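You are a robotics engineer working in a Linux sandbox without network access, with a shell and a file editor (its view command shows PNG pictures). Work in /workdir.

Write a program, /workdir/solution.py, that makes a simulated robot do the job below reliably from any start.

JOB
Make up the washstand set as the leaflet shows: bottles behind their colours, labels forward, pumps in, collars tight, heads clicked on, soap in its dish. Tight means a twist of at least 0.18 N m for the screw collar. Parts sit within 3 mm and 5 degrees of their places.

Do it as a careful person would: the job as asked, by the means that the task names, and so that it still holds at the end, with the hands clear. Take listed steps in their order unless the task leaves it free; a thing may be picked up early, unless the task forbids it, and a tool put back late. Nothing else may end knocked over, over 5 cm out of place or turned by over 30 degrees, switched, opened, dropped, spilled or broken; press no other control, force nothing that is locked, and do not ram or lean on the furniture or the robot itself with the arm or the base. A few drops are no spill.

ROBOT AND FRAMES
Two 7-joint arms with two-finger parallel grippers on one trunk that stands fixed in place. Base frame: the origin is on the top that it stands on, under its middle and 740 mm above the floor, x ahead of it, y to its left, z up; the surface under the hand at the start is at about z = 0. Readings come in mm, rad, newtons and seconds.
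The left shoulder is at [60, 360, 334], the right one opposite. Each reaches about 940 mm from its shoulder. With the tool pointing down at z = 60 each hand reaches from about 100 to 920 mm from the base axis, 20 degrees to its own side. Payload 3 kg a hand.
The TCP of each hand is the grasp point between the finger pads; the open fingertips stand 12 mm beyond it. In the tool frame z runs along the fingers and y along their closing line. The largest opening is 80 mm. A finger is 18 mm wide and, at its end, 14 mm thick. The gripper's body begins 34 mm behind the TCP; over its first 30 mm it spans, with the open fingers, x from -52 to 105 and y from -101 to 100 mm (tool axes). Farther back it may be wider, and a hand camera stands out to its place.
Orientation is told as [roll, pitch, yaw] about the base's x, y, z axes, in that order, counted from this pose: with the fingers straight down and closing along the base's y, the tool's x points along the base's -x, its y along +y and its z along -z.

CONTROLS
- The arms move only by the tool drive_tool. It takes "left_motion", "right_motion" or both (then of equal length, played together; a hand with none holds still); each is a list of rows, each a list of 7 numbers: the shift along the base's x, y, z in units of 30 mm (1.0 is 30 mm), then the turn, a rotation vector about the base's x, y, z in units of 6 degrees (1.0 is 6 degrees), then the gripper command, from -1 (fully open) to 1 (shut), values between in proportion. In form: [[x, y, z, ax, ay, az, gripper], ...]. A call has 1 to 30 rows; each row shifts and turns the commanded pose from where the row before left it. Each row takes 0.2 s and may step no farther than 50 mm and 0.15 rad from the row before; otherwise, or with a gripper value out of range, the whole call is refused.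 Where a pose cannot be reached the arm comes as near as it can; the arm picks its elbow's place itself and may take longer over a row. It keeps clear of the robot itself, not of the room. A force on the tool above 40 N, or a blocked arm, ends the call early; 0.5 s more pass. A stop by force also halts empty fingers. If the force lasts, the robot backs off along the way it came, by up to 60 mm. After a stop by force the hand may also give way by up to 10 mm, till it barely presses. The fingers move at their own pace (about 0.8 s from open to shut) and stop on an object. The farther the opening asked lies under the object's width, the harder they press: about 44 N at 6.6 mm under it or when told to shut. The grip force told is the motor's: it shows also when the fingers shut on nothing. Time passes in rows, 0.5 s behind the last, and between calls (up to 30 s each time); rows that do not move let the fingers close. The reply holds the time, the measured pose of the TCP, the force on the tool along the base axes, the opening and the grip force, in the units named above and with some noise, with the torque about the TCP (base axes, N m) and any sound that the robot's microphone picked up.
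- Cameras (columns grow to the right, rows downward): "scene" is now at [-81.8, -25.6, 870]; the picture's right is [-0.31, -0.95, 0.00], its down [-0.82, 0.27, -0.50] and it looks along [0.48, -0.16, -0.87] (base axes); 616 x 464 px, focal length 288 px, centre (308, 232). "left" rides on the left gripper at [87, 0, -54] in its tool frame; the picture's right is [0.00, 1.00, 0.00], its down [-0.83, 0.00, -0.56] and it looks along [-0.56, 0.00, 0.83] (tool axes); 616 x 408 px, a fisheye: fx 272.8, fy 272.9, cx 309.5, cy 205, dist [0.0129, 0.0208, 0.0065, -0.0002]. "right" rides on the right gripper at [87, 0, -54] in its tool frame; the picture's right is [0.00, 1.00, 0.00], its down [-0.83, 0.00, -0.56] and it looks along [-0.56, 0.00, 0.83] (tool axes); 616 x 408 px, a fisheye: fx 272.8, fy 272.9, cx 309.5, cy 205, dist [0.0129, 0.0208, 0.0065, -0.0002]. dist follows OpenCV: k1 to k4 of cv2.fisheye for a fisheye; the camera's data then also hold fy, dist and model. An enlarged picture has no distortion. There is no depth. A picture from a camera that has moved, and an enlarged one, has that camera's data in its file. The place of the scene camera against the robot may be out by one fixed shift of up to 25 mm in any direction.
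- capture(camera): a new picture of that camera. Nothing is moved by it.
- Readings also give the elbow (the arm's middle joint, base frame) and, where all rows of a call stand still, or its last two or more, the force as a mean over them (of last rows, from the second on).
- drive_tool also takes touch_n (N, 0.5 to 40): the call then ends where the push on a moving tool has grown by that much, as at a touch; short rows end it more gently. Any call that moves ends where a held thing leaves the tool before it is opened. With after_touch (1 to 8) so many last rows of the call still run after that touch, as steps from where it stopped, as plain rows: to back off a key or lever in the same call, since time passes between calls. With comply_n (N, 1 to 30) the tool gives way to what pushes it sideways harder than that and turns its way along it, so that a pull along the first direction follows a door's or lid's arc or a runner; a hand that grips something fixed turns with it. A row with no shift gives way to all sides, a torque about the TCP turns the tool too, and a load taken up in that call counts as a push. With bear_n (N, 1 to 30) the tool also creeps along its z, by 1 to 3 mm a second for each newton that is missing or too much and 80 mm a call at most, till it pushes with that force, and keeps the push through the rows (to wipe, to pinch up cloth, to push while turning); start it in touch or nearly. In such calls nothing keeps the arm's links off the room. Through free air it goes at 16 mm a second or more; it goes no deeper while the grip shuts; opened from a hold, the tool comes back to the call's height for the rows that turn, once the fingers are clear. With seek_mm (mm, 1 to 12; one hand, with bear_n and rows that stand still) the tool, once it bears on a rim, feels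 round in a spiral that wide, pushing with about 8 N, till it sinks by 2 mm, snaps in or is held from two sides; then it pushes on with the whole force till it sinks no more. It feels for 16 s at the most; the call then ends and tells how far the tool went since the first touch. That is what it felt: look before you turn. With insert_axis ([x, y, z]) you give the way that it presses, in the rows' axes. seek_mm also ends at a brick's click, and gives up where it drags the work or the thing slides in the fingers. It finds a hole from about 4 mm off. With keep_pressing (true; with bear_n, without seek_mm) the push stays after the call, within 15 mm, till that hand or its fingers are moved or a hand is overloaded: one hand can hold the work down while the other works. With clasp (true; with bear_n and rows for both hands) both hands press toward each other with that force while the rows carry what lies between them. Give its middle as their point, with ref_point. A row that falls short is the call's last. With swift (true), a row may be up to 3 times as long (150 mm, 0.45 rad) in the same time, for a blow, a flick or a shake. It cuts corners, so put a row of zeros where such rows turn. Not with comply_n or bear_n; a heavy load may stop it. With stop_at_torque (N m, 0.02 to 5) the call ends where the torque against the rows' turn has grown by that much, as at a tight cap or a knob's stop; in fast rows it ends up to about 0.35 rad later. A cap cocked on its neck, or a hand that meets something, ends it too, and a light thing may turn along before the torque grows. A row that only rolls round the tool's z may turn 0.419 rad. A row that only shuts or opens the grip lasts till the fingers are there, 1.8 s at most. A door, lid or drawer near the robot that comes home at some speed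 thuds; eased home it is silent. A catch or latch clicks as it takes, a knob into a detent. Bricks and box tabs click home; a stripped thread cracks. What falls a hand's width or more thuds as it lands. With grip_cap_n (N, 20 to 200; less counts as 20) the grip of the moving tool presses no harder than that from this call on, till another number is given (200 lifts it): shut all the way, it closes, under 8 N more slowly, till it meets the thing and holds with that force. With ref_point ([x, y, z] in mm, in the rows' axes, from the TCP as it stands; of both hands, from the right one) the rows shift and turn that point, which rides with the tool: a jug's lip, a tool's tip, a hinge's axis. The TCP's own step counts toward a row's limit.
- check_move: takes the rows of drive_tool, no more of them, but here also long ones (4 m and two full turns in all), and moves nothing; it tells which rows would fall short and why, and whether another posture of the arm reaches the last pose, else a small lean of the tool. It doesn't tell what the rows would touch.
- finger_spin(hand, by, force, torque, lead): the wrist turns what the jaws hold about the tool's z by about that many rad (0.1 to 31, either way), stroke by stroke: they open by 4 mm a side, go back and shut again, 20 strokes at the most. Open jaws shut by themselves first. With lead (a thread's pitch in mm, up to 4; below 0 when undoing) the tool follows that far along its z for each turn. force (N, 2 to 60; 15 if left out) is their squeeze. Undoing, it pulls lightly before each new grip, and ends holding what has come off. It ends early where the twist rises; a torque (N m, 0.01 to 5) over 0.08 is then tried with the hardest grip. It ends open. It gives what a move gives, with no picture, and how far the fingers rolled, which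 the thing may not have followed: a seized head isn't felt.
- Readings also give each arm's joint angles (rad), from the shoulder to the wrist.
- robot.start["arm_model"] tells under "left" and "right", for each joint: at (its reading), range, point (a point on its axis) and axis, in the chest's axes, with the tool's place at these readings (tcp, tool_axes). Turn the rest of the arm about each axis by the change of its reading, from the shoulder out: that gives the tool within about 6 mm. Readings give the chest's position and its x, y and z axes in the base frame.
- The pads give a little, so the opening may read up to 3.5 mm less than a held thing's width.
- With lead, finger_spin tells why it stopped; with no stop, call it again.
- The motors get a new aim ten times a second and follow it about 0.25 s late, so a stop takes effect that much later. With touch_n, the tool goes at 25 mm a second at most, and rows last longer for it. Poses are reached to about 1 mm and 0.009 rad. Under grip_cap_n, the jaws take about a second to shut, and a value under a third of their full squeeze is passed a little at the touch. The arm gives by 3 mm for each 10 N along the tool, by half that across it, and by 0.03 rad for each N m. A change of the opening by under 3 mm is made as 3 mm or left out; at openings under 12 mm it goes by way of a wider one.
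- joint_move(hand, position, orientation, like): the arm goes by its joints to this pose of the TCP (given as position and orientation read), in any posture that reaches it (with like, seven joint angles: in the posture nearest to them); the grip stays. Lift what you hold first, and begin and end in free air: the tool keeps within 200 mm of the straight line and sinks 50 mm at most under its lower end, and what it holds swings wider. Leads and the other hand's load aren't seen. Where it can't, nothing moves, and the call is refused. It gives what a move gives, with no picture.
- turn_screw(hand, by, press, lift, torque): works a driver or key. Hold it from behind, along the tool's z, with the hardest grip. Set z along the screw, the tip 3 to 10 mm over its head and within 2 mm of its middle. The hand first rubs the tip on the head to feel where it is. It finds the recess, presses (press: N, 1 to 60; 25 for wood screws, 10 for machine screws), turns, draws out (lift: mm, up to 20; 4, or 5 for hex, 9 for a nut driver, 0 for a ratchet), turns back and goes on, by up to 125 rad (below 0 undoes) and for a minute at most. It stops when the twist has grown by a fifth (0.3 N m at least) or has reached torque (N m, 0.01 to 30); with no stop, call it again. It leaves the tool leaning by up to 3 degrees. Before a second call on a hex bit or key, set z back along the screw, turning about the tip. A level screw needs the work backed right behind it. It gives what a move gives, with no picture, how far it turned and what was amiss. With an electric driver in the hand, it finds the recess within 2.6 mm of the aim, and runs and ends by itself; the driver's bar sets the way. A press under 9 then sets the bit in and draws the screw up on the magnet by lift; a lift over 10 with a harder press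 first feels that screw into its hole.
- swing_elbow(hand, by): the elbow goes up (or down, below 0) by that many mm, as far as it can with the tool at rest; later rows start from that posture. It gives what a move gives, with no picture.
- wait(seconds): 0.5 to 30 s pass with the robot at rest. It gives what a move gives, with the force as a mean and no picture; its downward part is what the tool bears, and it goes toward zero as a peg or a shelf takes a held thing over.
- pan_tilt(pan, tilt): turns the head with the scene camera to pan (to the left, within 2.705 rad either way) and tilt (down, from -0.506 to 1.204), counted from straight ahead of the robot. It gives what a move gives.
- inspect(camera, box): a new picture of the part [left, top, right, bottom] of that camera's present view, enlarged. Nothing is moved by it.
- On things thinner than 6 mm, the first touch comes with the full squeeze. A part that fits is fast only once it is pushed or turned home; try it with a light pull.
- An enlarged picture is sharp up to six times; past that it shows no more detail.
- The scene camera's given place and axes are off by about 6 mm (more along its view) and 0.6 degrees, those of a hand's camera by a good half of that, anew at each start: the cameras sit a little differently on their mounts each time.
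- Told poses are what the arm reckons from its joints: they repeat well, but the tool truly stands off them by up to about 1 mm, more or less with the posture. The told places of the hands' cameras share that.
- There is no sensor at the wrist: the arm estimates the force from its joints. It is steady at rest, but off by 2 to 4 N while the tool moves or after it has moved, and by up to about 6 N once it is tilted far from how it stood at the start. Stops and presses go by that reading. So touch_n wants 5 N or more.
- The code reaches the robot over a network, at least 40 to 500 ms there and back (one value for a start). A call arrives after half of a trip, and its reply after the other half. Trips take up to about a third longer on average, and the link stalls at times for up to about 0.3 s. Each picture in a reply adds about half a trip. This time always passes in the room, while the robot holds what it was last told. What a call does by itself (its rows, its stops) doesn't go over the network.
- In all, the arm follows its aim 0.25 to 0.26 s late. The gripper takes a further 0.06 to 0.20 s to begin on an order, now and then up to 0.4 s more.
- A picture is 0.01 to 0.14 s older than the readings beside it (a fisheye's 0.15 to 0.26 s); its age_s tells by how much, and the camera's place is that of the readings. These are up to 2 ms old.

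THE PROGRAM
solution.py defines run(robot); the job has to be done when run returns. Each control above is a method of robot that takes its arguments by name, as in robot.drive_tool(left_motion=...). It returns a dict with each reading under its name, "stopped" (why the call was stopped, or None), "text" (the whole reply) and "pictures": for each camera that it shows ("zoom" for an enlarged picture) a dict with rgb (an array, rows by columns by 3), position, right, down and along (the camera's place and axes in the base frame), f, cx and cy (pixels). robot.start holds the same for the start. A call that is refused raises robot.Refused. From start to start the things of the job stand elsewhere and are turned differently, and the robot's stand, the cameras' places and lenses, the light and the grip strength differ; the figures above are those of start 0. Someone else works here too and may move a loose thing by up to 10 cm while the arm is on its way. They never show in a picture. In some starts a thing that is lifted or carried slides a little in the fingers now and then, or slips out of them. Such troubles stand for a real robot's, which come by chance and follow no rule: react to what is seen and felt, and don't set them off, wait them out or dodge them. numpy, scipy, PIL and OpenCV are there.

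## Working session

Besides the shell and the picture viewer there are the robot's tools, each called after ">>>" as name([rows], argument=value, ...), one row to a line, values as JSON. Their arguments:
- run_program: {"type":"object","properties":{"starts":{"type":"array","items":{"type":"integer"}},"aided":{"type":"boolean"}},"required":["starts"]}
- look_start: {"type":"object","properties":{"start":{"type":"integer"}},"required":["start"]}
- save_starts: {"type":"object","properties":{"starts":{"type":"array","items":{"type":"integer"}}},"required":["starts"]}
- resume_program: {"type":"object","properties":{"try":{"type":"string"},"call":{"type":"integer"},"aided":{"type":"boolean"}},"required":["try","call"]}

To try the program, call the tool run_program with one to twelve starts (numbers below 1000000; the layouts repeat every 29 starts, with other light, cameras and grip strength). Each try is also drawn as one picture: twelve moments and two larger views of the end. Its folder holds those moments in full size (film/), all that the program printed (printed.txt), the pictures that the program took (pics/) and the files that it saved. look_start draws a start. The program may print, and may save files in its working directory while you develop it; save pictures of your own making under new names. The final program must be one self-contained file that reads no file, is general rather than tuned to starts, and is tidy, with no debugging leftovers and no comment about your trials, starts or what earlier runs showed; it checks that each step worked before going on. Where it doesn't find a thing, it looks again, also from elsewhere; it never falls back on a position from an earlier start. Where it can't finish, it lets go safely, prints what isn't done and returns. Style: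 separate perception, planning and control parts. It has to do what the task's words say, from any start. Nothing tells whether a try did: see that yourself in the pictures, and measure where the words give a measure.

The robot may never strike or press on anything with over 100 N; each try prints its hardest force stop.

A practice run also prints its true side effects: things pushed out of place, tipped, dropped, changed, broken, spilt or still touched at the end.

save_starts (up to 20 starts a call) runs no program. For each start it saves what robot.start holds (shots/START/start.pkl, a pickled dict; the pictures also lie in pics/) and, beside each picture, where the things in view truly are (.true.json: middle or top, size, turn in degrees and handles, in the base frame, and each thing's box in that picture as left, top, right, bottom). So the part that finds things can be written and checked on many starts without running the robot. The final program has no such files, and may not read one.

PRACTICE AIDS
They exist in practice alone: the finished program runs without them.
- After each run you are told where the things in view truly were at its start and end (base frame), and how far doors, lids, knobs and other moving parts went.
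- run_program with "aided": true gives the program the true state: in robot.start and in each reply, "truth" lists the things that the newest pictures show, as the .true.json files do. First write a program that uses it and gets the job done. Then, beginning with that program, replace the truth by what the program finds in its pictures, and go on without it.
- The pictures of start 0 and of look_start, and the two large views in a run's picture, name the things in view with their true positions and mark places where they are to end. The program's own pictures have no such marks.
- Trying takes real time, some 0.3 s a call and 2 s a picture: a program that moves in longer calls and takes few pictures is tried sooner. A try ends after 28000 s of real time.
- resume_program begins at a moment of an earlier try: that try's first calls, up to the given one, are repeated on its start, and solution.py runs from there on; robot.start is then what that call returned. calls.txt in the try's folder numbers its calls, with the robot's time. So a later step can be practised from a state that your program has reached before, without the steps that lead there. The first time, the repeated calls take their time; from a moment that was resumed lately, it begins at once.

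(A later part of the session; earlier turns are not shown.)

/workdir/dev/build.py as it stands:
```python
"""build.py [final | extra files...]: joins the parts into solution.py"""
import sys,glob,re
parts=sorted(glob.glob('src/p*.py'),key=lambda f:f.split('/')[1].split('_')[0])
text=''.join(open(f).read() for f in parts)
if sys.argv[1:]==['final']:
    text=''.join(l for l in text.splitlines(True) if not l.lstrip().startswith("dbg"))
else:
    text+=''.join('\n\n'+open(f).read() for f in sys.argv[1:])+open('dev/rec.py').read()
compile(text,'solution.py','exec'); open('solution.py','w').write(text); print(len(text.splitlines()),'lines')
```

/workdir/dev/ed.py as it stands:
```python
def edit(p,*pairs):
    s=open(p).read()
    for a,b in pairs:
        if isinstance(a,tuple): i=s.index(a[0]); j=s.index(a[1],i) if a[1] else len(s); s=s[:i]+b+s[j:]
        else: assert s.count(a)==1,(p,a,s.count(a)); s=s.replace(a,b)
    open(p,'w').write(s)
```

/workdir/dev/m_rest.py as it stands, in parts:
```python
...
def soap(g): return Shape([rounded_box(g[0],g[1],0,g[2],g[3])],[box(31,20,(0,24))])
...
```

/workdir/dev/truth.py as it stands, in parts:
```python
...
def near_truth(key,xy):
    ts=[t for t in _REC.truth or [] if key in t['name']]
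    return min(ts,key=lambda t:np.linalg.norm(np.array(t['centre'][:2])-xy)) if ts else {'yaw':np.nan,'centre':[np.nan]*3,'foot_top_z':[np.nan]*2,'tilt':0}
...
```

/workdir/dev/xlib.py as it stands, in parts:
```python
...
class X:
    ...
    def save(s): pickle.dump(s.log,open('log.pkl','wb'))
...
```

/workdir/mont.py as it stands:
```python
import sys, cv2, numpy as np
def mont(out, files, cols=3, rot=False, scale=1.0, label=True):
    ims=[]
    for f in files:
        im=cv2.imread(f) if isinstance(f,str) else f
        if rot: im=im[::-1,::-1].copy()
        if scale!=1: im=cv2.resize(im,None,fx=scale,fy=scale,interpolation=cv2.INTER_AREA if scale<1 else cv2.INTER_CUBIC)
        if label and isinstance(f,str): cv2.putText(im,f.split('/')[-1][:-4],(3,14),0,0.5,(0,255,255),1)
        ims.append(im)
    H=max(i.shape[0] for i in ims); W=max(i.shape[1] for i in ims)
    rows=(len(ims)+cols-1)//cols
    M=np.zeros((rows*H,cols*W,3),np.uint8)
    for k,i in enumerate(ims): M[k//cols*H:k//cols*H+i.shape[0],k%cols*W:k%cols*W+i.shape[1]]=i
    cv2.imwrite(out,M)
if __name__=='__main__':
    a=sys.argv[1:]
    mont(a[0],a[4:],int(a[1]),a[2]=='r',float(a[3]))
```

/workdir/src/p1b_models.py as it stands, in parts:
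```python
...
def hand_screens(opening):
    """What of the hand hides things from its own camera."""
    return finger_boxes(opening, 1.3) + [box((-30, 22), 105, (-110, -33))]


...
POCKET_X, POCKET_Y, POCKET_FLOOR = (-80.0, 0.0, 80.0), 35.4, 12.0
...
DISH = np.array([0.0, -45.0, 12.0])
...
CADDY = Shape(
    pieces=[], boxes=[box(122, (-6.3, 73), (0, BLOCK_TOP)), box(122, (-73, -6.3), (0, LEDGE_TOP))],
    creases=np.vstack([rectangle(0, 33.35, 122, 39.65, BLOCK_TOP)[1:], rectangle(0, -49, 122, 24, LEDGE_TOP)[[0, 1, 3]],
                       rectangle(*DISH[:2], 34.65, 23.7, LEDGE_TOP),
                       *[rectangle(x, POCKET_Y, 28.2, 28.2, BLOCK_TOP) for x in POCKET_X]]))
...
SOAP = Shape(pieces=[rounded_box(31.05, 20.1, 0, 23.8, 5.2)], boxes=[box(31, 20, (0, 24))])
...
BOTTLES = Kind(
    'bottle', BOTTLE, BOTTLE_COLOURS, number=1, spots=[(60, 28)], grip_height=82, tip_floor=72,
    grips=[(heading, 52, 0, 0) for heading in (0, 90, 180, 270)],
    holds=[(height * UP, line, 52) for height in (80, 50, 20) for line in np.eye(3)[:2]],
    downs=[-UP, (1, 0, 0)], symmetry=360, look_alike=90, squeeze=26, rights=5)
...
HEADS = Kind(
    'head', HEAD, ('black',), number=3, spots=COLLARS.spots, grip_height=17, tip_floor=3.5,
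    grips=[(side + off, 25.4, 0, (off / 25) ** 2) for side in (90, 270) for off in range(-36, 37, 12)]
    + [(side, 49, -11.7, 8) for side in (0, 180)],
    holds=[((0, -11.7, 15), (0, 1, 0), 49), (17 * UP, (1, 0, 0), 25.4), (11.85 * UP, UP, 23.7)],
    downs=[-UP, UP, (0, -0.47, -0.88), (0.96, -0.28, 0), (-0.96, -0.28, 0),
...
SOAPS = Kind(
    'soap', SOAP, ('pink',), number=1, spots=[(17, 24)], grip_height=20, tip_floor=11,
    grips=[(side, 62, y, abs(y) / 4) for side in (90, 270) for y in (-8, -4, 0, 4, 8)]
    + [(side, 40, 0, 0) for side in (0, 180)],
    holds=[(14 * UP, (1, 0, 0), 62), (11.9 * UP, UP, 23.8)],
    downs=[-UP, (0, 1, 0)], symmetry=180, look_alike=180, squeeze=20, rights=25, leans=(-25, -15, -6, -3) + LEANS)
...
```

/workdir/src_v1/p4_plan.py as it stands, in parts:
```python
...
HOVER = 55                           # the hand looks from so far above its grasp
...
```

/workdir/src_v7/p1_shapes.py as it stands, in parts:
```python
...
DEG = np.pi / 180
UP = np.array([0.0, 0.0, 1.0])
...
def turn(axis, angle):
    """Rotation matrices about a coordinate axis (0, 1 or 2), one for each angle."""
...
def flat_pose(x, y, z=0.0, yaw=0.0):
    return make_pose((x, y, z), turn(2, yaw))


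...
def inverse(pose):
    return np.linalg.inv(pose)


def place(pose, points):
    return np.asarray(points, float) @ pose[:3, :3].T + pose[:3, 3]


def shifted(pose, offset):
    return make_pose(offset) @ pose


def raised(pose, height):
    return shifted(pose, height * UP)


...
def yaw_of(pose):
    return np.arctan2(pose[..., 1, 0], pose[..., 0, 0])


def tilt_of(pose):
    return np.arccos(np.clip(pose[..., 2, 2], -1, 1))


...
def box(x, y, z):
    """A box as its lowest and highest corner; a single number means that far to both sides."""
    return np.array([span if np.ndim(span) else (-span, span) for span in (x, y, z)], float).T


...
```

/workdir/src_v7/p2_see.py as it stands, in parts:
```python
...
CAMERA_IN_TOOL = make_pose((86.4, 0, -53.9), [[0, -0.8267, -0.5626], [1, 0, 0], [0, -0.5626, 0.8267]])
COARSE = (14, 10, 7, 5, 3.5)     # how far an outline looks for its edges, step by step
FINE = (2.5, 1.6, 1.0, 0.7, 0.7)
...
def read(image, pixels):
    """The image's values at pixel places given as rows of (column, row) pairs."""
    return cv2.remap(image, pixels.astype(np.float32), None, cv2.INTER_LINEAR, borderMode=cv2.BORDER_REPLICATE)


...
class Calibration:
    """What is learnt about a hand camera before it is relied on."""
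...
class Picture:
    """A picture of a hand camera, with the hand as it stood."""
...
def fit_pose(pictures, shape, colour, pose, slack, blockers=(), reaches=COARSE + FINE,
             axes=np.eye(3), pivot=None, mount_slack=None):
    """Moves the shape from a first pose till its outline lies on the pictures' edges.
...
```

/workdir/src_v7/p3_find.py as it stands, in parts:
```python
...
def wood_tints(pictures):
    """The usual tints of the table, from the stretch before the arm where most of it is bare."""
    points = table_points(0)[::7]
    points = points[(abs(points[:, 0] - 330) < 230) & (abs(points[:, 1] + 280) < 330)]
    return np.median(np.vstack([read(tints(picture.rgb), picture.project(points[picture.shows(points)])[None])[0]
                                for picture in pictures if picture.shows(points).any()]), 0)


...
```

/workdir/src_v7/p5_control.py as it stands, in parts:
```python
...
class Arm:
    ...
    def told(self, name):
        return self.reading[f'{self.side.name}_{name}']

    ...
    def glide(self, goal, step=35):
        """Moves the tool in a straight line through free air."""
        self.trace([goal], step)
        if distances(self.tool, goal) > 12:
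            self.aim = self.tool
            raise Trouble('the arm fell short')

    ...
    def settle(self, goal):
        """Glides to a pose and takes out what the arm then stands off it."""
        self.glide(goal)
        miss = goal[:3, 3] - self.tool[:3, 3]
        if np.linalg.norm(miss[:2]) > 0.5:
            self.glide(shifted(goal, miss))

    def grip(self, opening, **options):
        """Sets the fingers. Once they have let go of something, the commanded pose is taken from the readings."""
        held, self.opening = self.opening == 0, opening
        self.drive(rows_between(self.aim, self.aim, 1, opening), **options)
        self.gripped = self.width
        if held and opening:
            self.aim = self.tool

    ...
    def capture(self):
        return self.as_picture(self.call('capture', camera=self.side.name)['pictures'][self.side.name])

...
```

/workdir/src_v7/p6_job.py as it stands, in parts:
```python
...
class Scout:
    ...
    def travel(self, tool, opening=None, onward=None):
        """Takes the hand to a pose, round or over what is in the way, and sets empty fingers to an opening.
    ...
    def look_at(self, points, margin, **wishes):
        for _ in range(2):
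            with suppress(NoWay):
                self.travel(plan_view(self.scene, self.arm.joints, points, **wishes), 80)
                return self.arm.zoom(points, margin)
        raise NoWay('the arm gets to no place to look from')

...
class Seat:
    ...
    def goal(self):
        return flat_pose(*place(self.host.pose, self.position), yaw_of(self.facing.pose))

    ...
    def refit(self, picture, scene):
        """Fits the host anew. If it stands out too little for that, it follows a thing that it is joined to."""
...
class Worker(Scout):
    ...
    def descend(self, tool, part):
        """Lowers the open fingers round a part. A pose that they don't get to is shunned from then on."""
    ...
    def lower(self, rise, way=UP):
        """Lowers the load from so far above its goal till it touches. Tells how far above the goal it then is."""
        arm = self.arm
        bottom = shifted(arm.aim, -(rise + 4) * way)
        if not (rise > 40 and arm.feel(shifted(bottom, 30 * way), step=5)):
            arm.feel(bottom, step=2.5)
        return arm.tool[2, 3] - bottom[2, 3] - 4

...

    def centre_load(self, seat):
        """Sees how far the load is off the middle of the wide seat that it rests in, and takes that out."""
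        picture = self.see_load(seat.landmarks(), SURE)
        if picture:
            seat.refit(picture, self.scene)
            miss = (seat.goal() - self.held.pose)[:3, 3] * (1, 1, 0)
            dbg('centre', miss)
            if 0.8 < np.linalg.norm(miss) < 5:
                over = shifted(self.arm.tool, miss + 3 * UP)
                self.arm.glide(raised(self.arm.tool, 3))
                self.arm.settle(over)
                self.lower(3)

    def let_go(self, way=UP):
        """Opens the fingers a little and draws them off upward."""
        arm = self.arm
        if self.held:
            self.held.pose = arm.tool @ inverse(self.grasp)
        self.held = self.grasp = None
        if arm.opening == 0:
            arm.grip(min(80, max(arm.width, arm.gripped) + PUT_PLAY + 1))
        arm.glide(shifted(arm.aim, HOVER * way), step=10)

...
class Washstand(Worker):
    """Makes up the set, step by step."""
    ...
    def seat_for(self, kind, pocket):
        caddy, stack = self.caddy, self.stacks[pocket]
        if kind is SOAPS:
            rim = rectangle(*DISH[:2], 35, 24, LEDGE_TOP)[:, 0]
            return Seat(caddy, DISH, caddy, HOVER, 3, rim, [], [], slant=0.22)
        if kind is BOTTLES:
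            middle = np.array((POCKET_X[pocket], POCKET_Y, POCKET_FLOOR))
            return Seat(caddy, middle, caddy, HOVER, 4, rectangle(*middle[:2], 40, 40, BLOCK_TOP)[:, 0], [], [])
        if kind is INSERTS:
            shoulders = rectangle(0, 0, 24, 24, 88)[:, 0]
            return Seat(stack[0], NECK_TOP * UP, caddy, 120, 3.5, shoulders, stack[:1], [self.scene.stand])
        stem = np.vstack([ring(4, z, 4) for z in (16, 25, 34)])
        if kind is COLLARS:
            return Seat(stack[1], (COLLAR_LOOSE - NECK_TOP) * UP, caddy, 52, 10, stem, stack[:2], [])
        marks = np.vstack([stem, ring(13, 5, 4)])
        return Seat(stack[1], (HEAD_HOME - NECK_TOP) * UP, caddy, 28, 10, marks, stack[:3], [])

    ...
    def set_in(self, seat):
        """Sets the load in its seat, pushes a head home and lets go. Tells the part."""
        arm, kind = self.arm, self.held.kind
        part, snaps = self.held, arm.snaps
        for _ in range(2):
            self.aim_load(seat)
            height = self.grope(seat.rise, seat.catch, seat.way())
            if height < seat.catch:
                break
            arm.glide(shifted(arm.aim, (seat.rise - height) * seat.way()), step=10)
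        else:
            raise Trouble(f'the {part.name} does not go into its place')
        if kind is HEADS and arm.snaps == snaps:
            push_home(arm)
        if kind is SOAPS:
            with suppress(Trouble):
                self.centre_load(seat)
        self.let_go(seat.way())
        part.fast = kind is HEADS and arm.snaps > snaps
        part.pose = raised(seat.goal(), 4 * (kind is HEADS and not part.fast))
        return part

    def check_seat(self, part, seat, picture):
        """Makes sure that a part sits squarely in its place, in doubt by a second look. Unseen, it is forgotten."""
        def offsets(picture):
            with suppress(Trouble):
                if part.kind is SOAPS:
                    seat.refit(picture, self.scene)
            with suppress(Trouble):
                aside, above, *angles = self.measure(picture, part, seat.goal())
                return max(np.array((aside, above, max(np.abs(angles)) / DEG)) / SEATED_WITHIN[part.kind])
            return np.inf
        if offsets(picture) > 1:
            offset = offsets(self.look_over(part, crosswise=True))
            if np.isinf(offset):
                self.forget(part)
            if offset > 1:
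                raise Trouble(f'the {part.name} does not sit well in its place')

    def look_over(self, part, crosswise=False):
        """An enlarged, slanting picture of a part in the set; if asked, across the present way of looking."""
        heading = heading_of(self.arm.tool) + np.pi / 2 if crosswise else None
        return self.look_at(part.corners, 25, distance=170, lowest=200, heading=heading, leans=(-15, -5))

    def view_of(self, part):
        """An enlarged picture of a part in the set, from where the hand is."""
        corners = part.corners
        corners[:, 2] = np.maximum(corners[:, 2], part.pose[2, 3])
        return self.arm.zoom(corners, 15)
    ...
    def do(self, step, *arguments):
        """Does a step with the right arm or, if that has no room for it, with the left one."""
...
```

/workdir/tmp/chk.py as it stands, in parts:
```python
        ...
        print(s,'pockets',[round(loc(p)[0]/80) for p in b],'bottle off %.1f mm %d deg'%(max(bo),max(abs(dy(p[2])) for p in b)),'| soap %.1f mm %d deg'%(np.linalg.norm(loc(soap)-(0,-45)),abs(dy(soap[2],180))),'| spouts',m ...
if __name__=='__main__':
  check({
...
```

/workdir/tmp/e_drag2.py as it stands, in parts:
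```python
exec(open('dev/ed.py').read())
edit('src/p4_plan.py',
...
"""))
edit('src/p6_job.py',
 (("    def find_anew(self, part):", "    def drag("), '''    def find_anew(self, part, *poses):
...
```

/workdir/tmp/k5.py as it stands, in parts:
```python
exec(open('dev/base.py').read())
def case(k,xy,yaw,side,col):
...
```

View /workdir/tmp/a.png

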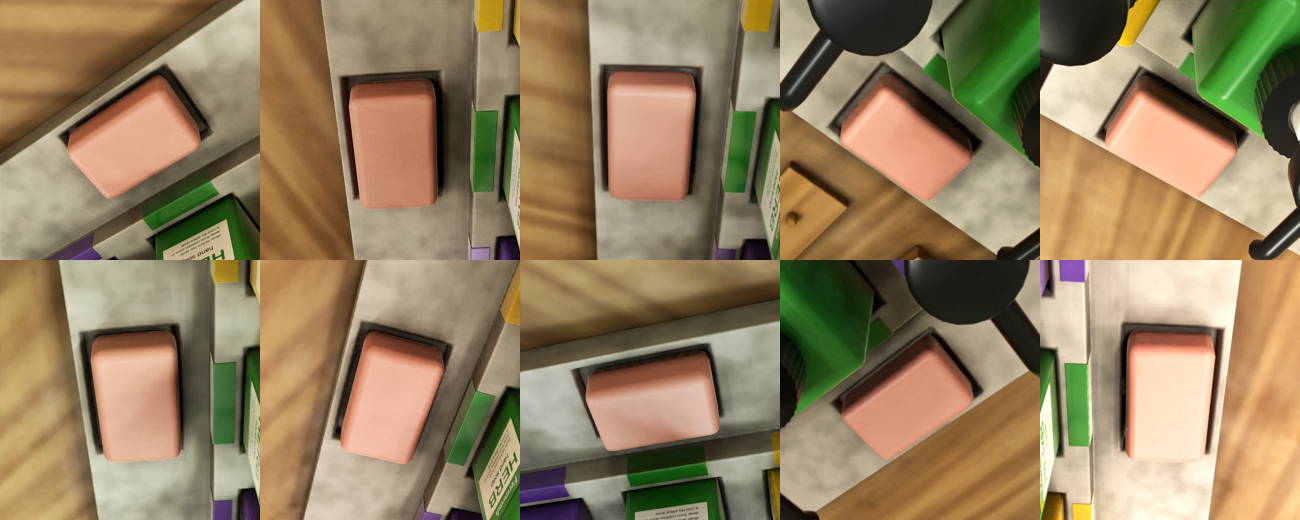

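```bash
cd /workdir && grep -n "^class Picture" -A26 src/p2_see.py | cut -c1-150; grep -n "^class Calibration" -A8 src/p2_see.py; ls runs/049_start207/pics | sort -n | tail -16 | tr '\n' ' '; cat runs/049_start207/pics/$(ls runs/049_start207/pics | sort -n | grep json | tail -1) | tr -d ' \n' | cut -c1-500; echo; tail -42 runs/049_start207/calls.txt | awk '{printf "%s:%s ", $1,$4}'
```

```text
90:class Picture:
91-    """A picture of a hand camera, with the hand as it stood."""
92-
93-    def __init__(self, data, calibration, hand):
94-        self.rgb, self.calibration, self.hand = data['rgb'], calibration, hand
95-        self.lens = {key: value for key, value in data.items() if key != 'rgb'}
96-        left, _, right = np.linalg.svd(np.stack([data['right'], data['down'], data['along']], 1))
97-        self.told = make_pose(data['position'], left @ right)
98-        self.maps = {}
99-
100-    @property
101-    def camera(self):
102-        return self.told @ self.calibration.mount
103-
104-    @property
105-    def eye(self):
106-        return self.camera[:3, 3]
107-
108-    def project(self, points):
109-        camera = self.camera
110-        return to_pixels(self.lens, (points - camera[:3, 3]) @ camera[:3, :3])
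111-
112-    def shows(self, points, blockers=()):
113-        pixels = self.project(points)
114-        inside = ((pixels > 4) & (pixels < np.array(self.rgb.shape[1::-1]) - 5)).all(1)
115-        inside &= unit(points - self.eye) @ self.camera[:3, 2] > 0.5
116-        inside[inside] = ~blocked(self.eye, points[inside], [self.hand, *blockers])
83:class Calibration:
84-    """What is learnt about a hand camera before it is relied on."""
85-    mount: np.ndarray = field(default_factory=lambda: np.eye(4))   # its true pose against the told one
86-    wood: np.ndarray = None                                        # the table's tints
87-    done: bool = False
88-
89-
90-class Picture:
91-    """A picture of a hand camera, with the hand as it stood."""
668_zoom.json 668_zoom.png 673_zoom.json 673_zoom.png 680_zoom.json 680_zoom.png 685_zoom.json 685_zoom.png 687_zoom.json 687_zoom.png 689_zoom.json 689_zoom.png 691_zoom.json 691_zoom.png 697_zoom.json 697_zoom.png {"position":[493.3,31.7,256.9],"right":[0.9656,-0.2602,0.0002],"down":[-0.1703,-0.6316,0.7564],"along":[-0.1967,-0.7303,-0.6542],"f":1369.5,"cx":302.2,"cy":574.1,"age_s":0.209}

598:joint_move 599:drive_tool 600:inspect 601:drive_tool 602:drive_tool 603:drive_tool 604:drive_tool 605:drive_tool 606:drive_tool 607:joint_move 608:joint_move 609:joint_move 610:joint_move 611:inspect 612:drive_tool 613:drive_tool 614:drive_tool 615:drive_tool 616:inspect 617:drive_tool 618:drive_tool 619:drive_tool 620:drive_tool 621:drive_tool 622:drive_tool 623:inspect 624:joint_move 625:joint_move 626:joint_move 627:drive_tool 628:inspect 629:joint_move 630:inspect 631:joint_move 632:inspect 633:joint_move 634:inspect 635:joint_move 636:joint_move 637:joint_move 638:joint_move 639:inspect 
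```

```bash
cd /workdir && export OMP_NUM_THREADS=1 OPENBLAS_NUM_THREADS=1 && cat > tmp/m_soap.py <<'EOF'
exec(open('dev/base.py').read())
from PIL import Image
def dbg(*a): pass
def measure(d,c):
    cal=Calibration()
    def load(f):
        j=json.load(open(f.replace('.png','.json'))); j={k:(np.array(v) if isinstance(v,list) else v) for k,v in j.items()}; j['rgb']=np.array(Image.open(f).convert('RGB'))
        p=Picture(j,cal,None); p.hand=(p.told@inverse(CAMERA_IN_TOOL),hand_screens(80)); return p
    num=lambda f:int(f.split('/')[-1].split('_')[0])
    Z=sorted(glob.glob(d+'/pics/*_zoom.png'),key=num); W=[load(f) for f in sorted(glob.glob(d+'/pics/*_right.png'),key=num) if 0<num(f)<num(Z[0])]
    W=[p for p in W if 'dist' in p.lens][-7:]; cal.wood=wood_tints(W)
    fit=fit_pose([load(f) for f in Z[:4]],CADDY,'pale',flat_pose(c[0],c[1],0,c[2]*DEG),(30,30,.3,.002,.002,.3),[],COARSE[1:]+FINE,mount_slack=(4,4,4,.008,.008,.008)); C=fit.pose
    bl=[(C@flat_pose(x,POCKET_Y,POCKET_FLOOR),[box(27,27,(0,160))]) for x in POCKET_X]; out=[]
    for f in Z[-6:]:
        p=load(f); S=C@flat_pose(*DISH)
        s=fit_pose([p],SOAP,'pink',S,(3,3,.2,.01,.01,.1),bl+[(C,CADDY.boxes)],COARSE[2:]+FINE)
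        if s.seen<.5 or s.sharp<.7: continue
        k=fit_pose([p],CADDY,'pale',C,(3,3,.2,.002,.002,.01),bl+[(s.pose,SOAP.boxes)],COARSE[3:]+FINE)
        out.append(f'{num(f)}: {((inverse(k.pose)@s.pose)[:2,3]-DISH[:2]).round(1)} ({((inverse(C)@s.pose)[:2,3]-DISH[:2]).round(1)})')
    print(d[-3:],C[:2,3].round(1),round(yaw_of(C)/DEG,1),*out)
if __name__=='__main__':
  for s,c in ((207,(440,-195,178)),(205,(397,-240,-176)),(208,(383,-258,128)),(204,(378,-187,27))): measure(f'runs/049_start{s}',c)
EOF
python3 tmp/m_soap.py
```

```text
207 [ 440.9 -194.2] 177.9 680: [-1.1  2.2] ([-1.8  1.8]) 691: [-2.   1.9] ([-2.1  2. ]) 697: [-2.3  1.8] ([-1.2  2.7])
205 [ 395.8 -239.9] -175.4 646: [ 0.4 -0.7] ([0.4 0.1]) 652: [-0.5  1.7] ([-0.3  1. ]) 662: [0.9 1.6] ([0.9 2.3])
208 [ 381.9 -257.8] 128.6 682: [-1.8  0.4] ([-0.5  0.5]) 688: [0.6 0.8] ([0.9 0.9])
204 [ 378.  -187.2] 26.7 787: [0.5 0.3] ([1.2 1.4]) 793: [-0.8 -0.2] ([0.2 0.3])
```

```bash
cd /workdir && python3 - <<'EOF'
from PIL import Image
o=Image.new('RGB',(1290,430))
for i,n in enumerate((668,673,680)): o.paste(Image.open(f'runs/049_start207/pics/{n}_zoom.png').resize((430,430)),(430*i,0))
o.save('tmp/a.png')
EOF
for n in 668 673 680; do tr -d ' \n' < runs/049_start207/pics/${n}_zoom.json | cut -c1-130; echo; done; sed -n '611,623p' runs/049_start207/calls.txt | tr '\n' ';'; grep -h "centre\|check soap" runs/04[45]_*/dbg.txt | grep -A1 centre | grep -v '^--' | cut -d']' -f2- | sed 's/  */ /g; s/score.*shift//; s/tilt.*|//; s/yaw.*//' | paste - - | cut -c1-110 | head -24
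```

```text
{"position":[446.4,-34.3,105.1],"right":[0.9993,-0.0363,0.0041],"down":[-0.0221,-0.5114,0.8591],"along":[-0.0291,-0.8586,-0.5118],

{"position":[446.2,-48.6,51.6],"right":[0.9996,-0.0297,0.0052],"down":[-0.0197,-0.5117,0.859],"along":[-0.0229,-0.8587,-0.5121],"f

{"position":[447.8,-37.2,106.6],"right":[0.9995,-0.0303,0.0053],"down":[-0.0202,-0.512,0.8587],"along":[-0.0233,-0.8585,-0.5123],"

611 1000.4 s inspect;612 1001.5 s drive_tool;613 1002.5 s drive_tool;614 1004.4 s drive_tool;615 1007.7 s drive_tool;616 1007.7 s inspect;617 1008.8 s drive_tool;618 1009.8 s drive_tool;619 1010.7 s drive_tool;620 1012.0 s drive_tool;621 1013.0 s drive_tool;622 1014.9 s drive_tool;623 1015.0 s inspect; centre [-0.41 1.29 -0. ]	 check soap  [-0.23 0.7 0.58] err [0.6 0.3 0.7] 
 centre [-1.05 0.17 -0. ]	 check soap  [-0.02 0.21 0.08] err [1.2 0.5 0.2] 
 centre [ 1.4 -0.03 0. ]	 check soap  [-0.05 0.14 -0.04] err [ 0.3 -0. 0.7] 
 centre [ 1.25 -0.41 -0. ]	 check soap  [0.31 0.21 0.34] err [ 1. -0.1 0.3] 
 centre [ 0.53 -0.76 -0. ]	 check soap  [-0.44 -0.64 0.44] err [ 0.2 -0.1 0.3] 
 centre [ 0.01 -0.27 -0. ]	 check soap  [0.01 0.96 0.39] err [0. 0.5 0.3] 
 centre [ 0.5 -0.23 -0. ]	 check soap  [-1.78 0.73 0.82] err [-0.1 0.6 1.2] 
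 centre [-0.57 0.13 -0. ]	 check soap  [-1.42 -0.03 0.65] err [ 1. -0.1 0.7] 
 centre [-0.87 0.15 -0. ]	 check soap  [-0.52 0.49 0.03] err [-0.9 -0.4 0.4] 
 centre [1.38 0.71 0. ]	 check soap  [ 0.43 -0.37 0.05] err [ 1.1 0.7 -0.2] 
```

View /workdir/tmp/a.png

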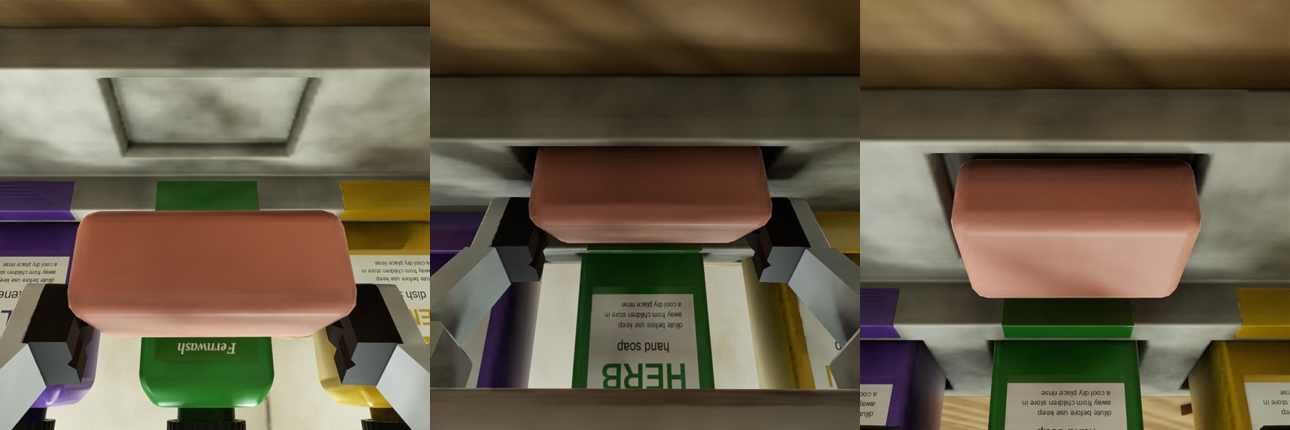

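```bash
cd /workdir && export OMP_NUM_THREADS=1 OPENBLAS_NUM_THREADS=1 && grep -n "^def view_poses" -A10 src/p4_plan.py | cut -c1-150; grep -n "^def plan_view" -A8 src/p4_plan.py | cut -c1-150; cat > tmp/e_centre.py <<'EOF'
exec(open('dev/ed.py').read())
edit('src/p6_job.py',
 (("    def centre_load(self, seat):", "    def let_go("), ""),
 ("""        if kind is SOAPS:
            with suppress(Trouble):
                self.centre_load(seat)
""", ""),
 ("""(kind is HEADS and not part.fast))
        return part
""", '''(kind is HEADS and not part.fast))
        if kind is SOAPS:
            self.centre(part, seat)
        return part

    def centre(self, soap, seat):
        """Sees from above how the soap lies in its dish. If it is off the middle, it is gripped as before and moved."""
        arm, way = self.arm, seat.way()
        for _ in range(3):
            hold, opening, miss = shifted(arm.aim, -HOVER * way), arm.opening, np.zeros(3)
            with suppress(Trouble):
                picture = self.look_at(self.caddy.corners, 0, distance=260, lowest=200, leans=(22, 34))
                seat.refit(picture, self.scene)
                self.measure(picture, soap, seat.goal())
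                miss = (seat.goal() - soap.pose)[:3, 3] * (1, 1, 0)
            dbg('centre', miss, round(180 - tilt_of(arm.tool) / DEG))
            if not 1.4 < np.linalg.norm(miss) < 5.5:
                return
            self.travel(shifted(hold, HOVER * way), opening, onward=hold)
            arm.settle(shifted(hold, HOVER * way))
            self.descend(shifted(arm.aim, -HOVER * way), soap)
            arm.grip(0, grip_cap_n=SOAPS.squeeze)
            self.held, self.grasp = soap, inverse(soap.pose) @ arm.tool
            arm.glide(raised(arm.aim, 3))
            arm.settle(shifted(hold, miss + 3 * UP))
            self.lower(3)
            self.let_go(way)
            soap.pose = seat.goal()
'''))
EOF
python3 tmp/e_centre.py && python3 dev/build.py final && python3 dev/lint.py
cat > dev/z12.py <<'EOF'
# skill test: bottles and soap only; the soap is set down off the middle on purpose, and looked at from all sides in the end
_job=run
def run(robot):
    rng=np.random.default_rng(int(abs(robot.start['left_position'][0])*10))
    def true_off(w):
        w.arm.capture(); c=near_truth('caddy',(0,0)); t=near_truth('soap',(0,0)); return (np.array(t['centre'])-place(flat_pose(*c['centre'][:2],0,c['yaw']*DEG),DISH))[:2].round(1)
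    def work(w):
        for k in range(3): w.do(w.install,BOTTLES,k)
        aim=w.aim_load
        def off(seat): aim(seat); d=2.4*turn(2,rng.uniform(0,6.28))[:,0]; dbg('OFF',d); w.arm.glide(shifted(w.arm.aim,d))
        w.aim_load=off; w.do(w.install,SOAPS,'dish'); soap=w.stacks['dish'][0]; seat=w.seat_for(SOAPS,'dish'); out=[]
        for a in (0,90,180,270):
            with suppress(Trouble):
                p=w.look_at(w.caddy.corners,0,distance=260,lowest=200,leans=(22,34),heading=a*DEG); seat.refit(p,w.scene); w.measure(p,soap,seat.goal()); out.append((soap.pose-seat.goal())[:2,3].round(1))
        dbg('VIEWS',*out,'true',true_off(w))
    old=Washstand.work; Washstand.work=work
    try: _job(robot)
    finally: Washstand.work=old
EOF
python3 dev/build.py dev/truth.py dev/z12.py
```

```text
413:def view_poses(target, distance, headings, leans):
414-    """Tool poses from which the camera has the target in the part of its view that is free of the fingers."""
415-    rotations = np.array([tool_rotation(heading, lean) for heading in headings for lean in leans])
416-    sight = np.array([-np.sin(24 * DEG), 0, np.cos(24 * DEG)])
417-    return make_pose(target - rotations @ (CAMERA_IN_TOOL[:3, 3] + distance * sight), rotations)
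418-
419-
420-def survey_poses(side, variant):
421-    """Tool poses high over the table whose pictures together show what an arm can see. Each variant has its own."""
422-    aside, farther, height = [(0, 0, 380), (-10, 60, 370), (8, 30, 340)][variant % 3]
423-    return side.mirrored(np.array([
428:def plan_view(scene, joints, points, distance=230, heading=None, leans=(-10, 5, 20, 35), lowest=175, normals=None):
429-    """A tool pose near the present posture with a clear view of the points, about from the heading if given.
430-
431-    Points that have normals are only seen from the side that they face.
432-    """
433-    headings = np.arange(0, 360, 30) * DEG if heading is None else heading + np.arange(-45, 46, 15) * DEG
434-    obstacles, screens, best = Obstacles(scene), scene.screens(), (np.inf, None)
435-    for farther in (0, 60, 130):
436-        tools = view_poses(points.mean(0), distance + farther, headings, np.array(leans) * DEG)
2766 lines
unused def run
2879 lines
```

>>> run_program(starts=[207,205,15,23], aided=true)

```text
start 207: the program ran to its end; ended at 273 s after 176 calls; force stops 0; side effects: none; picture: runs/050_start207/film.png
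truly, at the start (base frame, mm): cement caddy middle [440.0, -195.0, 18.0], turned 178.0 degrees; yellow pump bottle middle [279.0, 30.0, 57.0], turned 137.0 degrees; pump insert middle [648.0, -320.0, 89.0], turned -57.0 degrees; green pump bottle middle [118.0, 23.0, 57.0], turned -15.0 degrees; pump insert middle [681.0, -371.0, 89.0], turned -57.0 degrees; purple pump bottle middle [207.0, -147.0, 57.0], turned 176.0 degrees; pump insert middle [714.0, -421.0, 89.0], turned -57.0 degrees; pink soap cake middle [321.0, -388.0, 12.0], turned 165.0 degrees; screw collar middle [444.0, -477.0, 9.0], turned -42.0 degrees; pump head middle [556.0, -424.0, 20.0], turned 166.0 degrees; screw collar middle [354.0, -480.0, 9.0], turned -43.0 degrees; pump head middle [599.0, -471.0, 20.0], turned -84.0 degrees; screw collar middle [503.0, -526.0, 9.0], turned -84.0 degrees; pump head middle [647.0, -507.0, 20.0], turned 132.0 degrees; washstand set leaflet middle [594.0, 47.0, 133.0], turned -45.0 degrees; peg board middle [597.0, -469.0, 8.0], turned -48.0 degrees
truly, at the end (base frame, mm): cement caddy middle [440.0, -195.0, 18.0], turned 178.0 degrees; yellow pump bottle middle [519.0, -232.0, 69.0], turned 177.0 degrees; pump insert middle [648.0, -320.0, 89.0], turned -57.0 degrees; green pump bottle middle [440.0, -230.0, 69.0], turned 178.0 degrees; pump insert middle [681.0, -371.0, 89.0], turned -57.0 degrees; purple pump bottle middle [358.0, -226.0, 69.0], turned 178.0 degrees; pump insert middle [714.0, -421.0, 89.0], turned -57.0 degrees; pink soap cake middle [441.0, -150.0, 24.0], turned 178.0 degrees; screw collar middle [444.0, -477.0, 9.0], turned -42.0 degrees; pump head middle [556.0, -424.0, 20.0], turned 166.0 degrees; screw collar middle [354.0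, -480.0, 9.0], turned -43.0 degrees; pump head middle [599.0, -471.0, 20.0], turned -84.0 degrees; screw collar middle [503.0, -526.0, 9.0], turned -84.0 degrees; pump head middle [647.0, -507.0, 20.0], turned 132.0 degrees; pump stand middle [681.0, -371.0, 62.0], turned -57.0 degrees; peg board middle [597.0, -469.0, 8.0], turned -48.0 degrees
The washstand set is made up.
calls 176 pictures 45 cpu 26

start 205: the program ran to its end; ended at 580 s after 423 calls; force stops 0; side effects: none; picture: runs/050_start205/film.png
truly, at the start (base frame, mm): cement caddy middle [397.0, -240.0, 18.0], turned -176.0 degrees; yellow pump bottle middle [214.0, 63.0, 57.0], turned -174.0 degrees; pump insert middle [647.0, -322.0, 89.0], turned -51.0 degrees; green pump bottle middle [101.0, -58.0, 57.0], turned 8.0 degrees; pump insert middle [685.0, -368.0, 89.0], turned -51.0 degrees; purple pump bottle middle [357.0, 0.0, 57.0], turned -139.0 degrees; pump insert middle [723.0, -414.0, 89.0], turned -51.0 degrees; pink soap cake middle [170.0, -133.0, 12.0], turned -139.0 degrees; screw collar middle [331.0, -430.0, 9.0], turned -67.0 degrees; pump head middle [551.0, -377.0, 20.0], turned 135.0 degrees; screw collar middle [523.0, -485.0, 9.0], turned -28.0 degrees; pump head middle [595.0, -421.0, 20.0], turned 135.0 degrees; screw collar middle [426.0, -549.0, 9.0], turned -28.0 degrees; pump head middle [639.0, -464.0, 20.0], turned 135.0 degrees; washstand set leaflet middle [607.0, 13.0, 133.0], turned -42.0 degrees; peg board middle [587.0, -429.0, 8.0], turned -45.0 degrees
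truly, at the end (base frame, mm): cement caddy middle [397.0, -240.0, 18.0], turned -176.0 degrees; yellow pump bottle middle [479.0, -270.0, 69.0], turned -176.0 degrees; pump insert middle [647.0, -322.0, 89.0], turned -51.0 degrees; green pump bottle middle [399.0, -275.0, 69.0], turned -175.0 degrees; pump insert middle [685.0, -368.0, 89.0], turned -51.0 degrees; purple pump bottle middle [319.0, -281.0, 69.0], turned -175.0 degrees; pump insert middle [723.0, -414.0, 89.0], turned -51.0 degrees; pink soap cake middle [164.0, -128.0, 12.0], turned -129.0 degrees; screw collar middle [331.0, -430.0, 9.0], turned -67.0 degrees; pump head middle [551.0, -377.0, 20.0], turned 135.0 degrees; screw collar middle [523.0, -485.0, 9.0], turned -28.0 degrees; pump head middle [595.0, -421.0, 20.0], turned 135.0 degrees; screw collar middle [426.0, -549.0, 9.0], turned -28.0 degrees; pump head middle [639.0, -464.0, 20.0], turned 135.0 degrees; pump stand middle [685.0, -368.0, 62.0], turned -51.0 degrees; peg board middle [587.0, -429.0, 8.0], turned -45.0 degrees
Mishap: the move was stopped: stopped in row 5 (right hand): the held thing left the tool; the commanded pose is now the measured one.
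Mishap: no yellow bottle was found.
Mishap: no yellow bottle was found.
Mishap: no yellow bottle was found.
Mishap: no yellow bottle was found.
Mishap: no yellow bottle was found.
Mishap: no yellow bottle was found.
Mishap: no yellow bottle was found.
Mishap: no yellow bottle was found.
Mishap: no yellow bottle was found.
Mishap: no yellow bottle was found.
Mishap: no yellow bottle was found.
Mishap: no yellow bottle was found.
Mishap: no yellow bottle was found.
Mishap: no yellow bottle was found.
Mishap: no yellow bottle was found.
Not done: pump (yellow), collar (yellow), head (yellow), pump (green), collar (green), head (green), pump (purple), collar (purple), head (purple), soap
calls 423 pictures 158 cpu 52

start 15: the program ran to its end; ended at 545 s after 428 calls; force stops 0; side effects: none; picture: runs/050_start15/film.png
truly, at the start (base frame, mm): cement caddy middle [308.0, -279.0, 18.0], turned -4.0 degrees; yellow pump bottle middle [357.0, -59.0, 57.0], turned -71.0 degrees; pump insert middle [377.0, -481.0, 89.0], turned -84.0 degrees; green pump bottle middle [127.0, -25.0, 57.0], turned 57.0 degrees; pump insert middle [384.0, -541.0, 89.0], turned -84.0 degrees; purple pump bottle middle [251.0, -80.0, 57.0], turned -63.0 degrees; pump insert middle [390.0, -600.0, 89.0], turned -84.0 degrees; pink soap cake middle [100.0, -132.0, 12.0], turned -158.0 degrees; screw collar middle [151.0, -476.0, 9.0], turned -62.0 degrees; pump head middle [265.0, -519.0, 20.0], turned 87.0 degrees; screw collar middle [111.0, -545.0, 9.0], turned -61.0 degrees; pump head middle [261.0, -581.0, 20.0], turned 87.0 degrees; screw collar middle [178.0, -620.0, 9.0], turned -104.0 degrees; pump head middle [258.0, -643.0, 20.0], turned 87.0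 degrees; washstand set leaflet middle [588.0, -304.0, 133.0], turned -95.0 degrees; peg board middle [250.0, -580.0, 8.0], turned -93.0 degrees
truly, at the end (base frame, mm): cement caddy middle [308.0, -279.0, 18.0], turned -4.0 degrees; yellow pump bottle middle [231.0, -238.0, 69.0], turned -4.0 degrees; pump insert middle [377.0, -481.0, 89.0], turned -84.0 degrees; green pump bottle middle [311.0, -243.0, 69.0], turned -3.0 degrees; pump insert middle [384.0, -541.0, 89.0], turned -84.0 degrees; purple pump bottle middle [391.0, -250.0, 69.0], turned -4.0 degrees; pump insert middle [390.0, -600.0, 89.0], turned -84.0 degrees; pink soap cake middle [296.0, 24.0, 12.0], turned -30.0 degrees; screw collar middle [151.0, -476.0, 9.0], turned -62.0 degrees; pump head middle [265.0, -519.0, 20.0], turned 87.0 degrees; pump head middle [261.0, -581.0, 20.0], turned 87.0 degrees; screw collar middle [178.0, -620.0, 9.0], turned -104.0 degrees; pump head middle [258.0, -643.0, 20.0], turned 87.0 degrees
Mishap: the soap sits badly in the fingers.
Mishap: no yellow bottle was found.
Mishap: no yellow bottle was found.
Mishap: no yellow bottle was found.
Mishap: no yellow bottle was found.
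Mishap: no yellow bottle was found.
Mishap: no yellow bottle was found.
Mishap: no yellow bottle was found.
Mishap: no yellow bottle was found.
Mishap: no yellow bottle was found.
Mishap: no yellow bottle was found.
Mishap: no yellow bottle was found.
Mishap: no yellow bottle was found.
Mishap: no yellow bottle was found.
Mishap: no yellow bottle was found.
Mishap: no yellow bottle was found.
Not done: pump (yellow), collar (yellow), head (yellow), pump (green), collar (green), head (green), pump (purple), collar (purple), head (purple), soap
calls 428 pictures 153 cpu 43

start 23: the program ran to its end; ended at 353 s after 213 calls; force stops 0; side effects: none; picture: runs/050_start23/film.png
truly, at the start (base frame, mm): cement caddy middle [285.0, -212.0, 18.0], turned -35.0 degrees; yellow pump bottle middle [347.0, 118.0, 57.0], turned -141.0 degrees; pump insert middle [408.0, -430.0, 89.0], turned -67.0 degrees; green pump bottle middle [244.0, 9.0, 57.0], turned -101.0 degrees; pump insert middle [431.0, -485.0, 89.0], turned -67.0 degrees; purple pump bottle middle [403.0, 21.0, 57.0], turned -73.0 degrees; pump insert middle [455.0, -541.0, 89.0], turned -67.0 degrees; pink soap cake middle [95.0, 6.0, 12.0], turned -61.0 degrees; screw collar middle [221.0, -455.0, 9.0], turned -102.0 degrees; pump head middle [312.0, -448.0, 20.0], turned 90.0 degrees; screw collar middle [150.0, -522.0, 9.0], turned -81.0 degrees; pump head middle [312.0, -510.0, 20.0], turned 90.0 degrees; screw collar middle [205.0, -551.0, 9.0], turned -111.0 degrees; pump head middle [312.0, -572.0, 20.0], turned 90.0 degrees; washstand set leaflet middle [591.0, -108.0, 133.0], turned -97.0 degrees; peg board middle [300.0, -510.0, 8.0], turned -90.0 degrees
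truly, at the end (base frame, mm): cement caddy middle [285.0, -212.0, 18.0], turned -35.0 degrees; yellow pump bottle middle [240.0, -137.0, 69.0], turned -35.0 degrees; pump insert middle [408.0, -430.0, 89.0], turned -67.0 degrees; green pump bottle middle [306.0, -184.0, 69.0], turned -35.0 degrees; pump insert middle [431.0, -485.0, 89.0], turned -67.0 degrees; purple pump bottle middle [372.0, -230.0, 69.0], turned -35.0 degrees; pump insert middle [455.0, -541.0, 89.0], turned -67.0 degrees; pink soap cake middle [258.0, -250.0, 24.0], turned 145.0 degrees; screw collar middle [221.0, -455.0, 9.0], turned -102.0 degrees; pump head middle [312.0, -448.0, 20.0], turned 90.0 degrees; screw collar middle [150.0, -522.0, 9.0], turned -81.0 degrees; pump head middle [312.0, -510.0, 20.0], turned 90.0 degrees; screw collar middle [205.0, -551.0, 9.0], turned -111.0 degrees; pump head middle [312.0, -572.0, 20.0], turned 90.0 degrees; pump stand middle [431.0, -485.0, 62.0], turned -67.0 degrees; peg board middle [300.0, -510.0, 8.0], turned -90.0 degrees
The washstand set is made up.
calls 213 pictures 44 cpu 31
```

```bash
cd /workdir && for d in runs/050_*; do echo "${d:9}: $(grep -h "OFF\|centre\|VIEWS\|TROUBLE" $d/dbg.txt | cut -d']' -f2- | sed 's/  */ /g' | tr '\n' ';' | cut -c1-520)"; done
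```

```text
start15:  TROUBLE the soap sits badly in the fingers; TROUBLE no yellow bottle was found; TROUBLE no yellow bottle was found; TROUBLE no yellow bottle was found; TROUBLE no yellow bottle was found; TROUBLE no yellow bottle was found; TROUBLE no yellow bottle was found; TROUBLE no yellow bottle was found; TROUBLE no yellow bottle was found; TROUBLE no yellow bottle was found; TROUBLE no yellow bottle was found; TROUBLE no yellow bottle was found; TROUBLE no yellow bottle was found; TROUBLE no yellow bottle was found; TROUBLE
start205:  TROUBLE the move was stopped: stopped in row 5 (right hand): the held thing left the tool; the commanded pose is now the measured one; TROUBLE no yellow bottle was found; TROUBLE no yellow bottle was found; TROUBLE no yellow bottle was found; TROUBLE no yellow bottle was found; TROUBLE no yellow bottle was found; TROUBLE no yellow bottle was found; TROUBLE no yellow bottle was found; TROUBLE no yellow bottle was found; TROUBLE no yellow bottle was found; TROUBLE no yellow bottle was found; TROUBLE no yellow bottle
start207:  OFF [-1.9 -1.46 0. ]; centre [ 1.92 1.88 -0. ] 34; centre [ 0.79 0.1 -0. ] 34; VIEWS [-0.7 -0.2] [-0.8 0.1] [-0.7 0.1] [-0.8 -0.3] true [-0.6 0. ];
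start23:  OFF [ 2.35 -0.47 0. ]; centre [-3.21 -0.26 -0. ] 34; centre [ 0.65 0.86 -0. ] 34; VIEWS [-0.9 -1.3] [-1. -1.1] [-1.1 -1.2] [-0.9 -1.2] true [-1.2 -1.1];
```

```bash
cd /workdir && python3 dev/build.py final && python3 dev/lint.py && cp solution.py tmp/final_e.py && rm -rf src_v8 && cp -r src src_v8 && grep -c "dbg\|truth" solution.py
```

```text
2766 lines
unused def run
0
```

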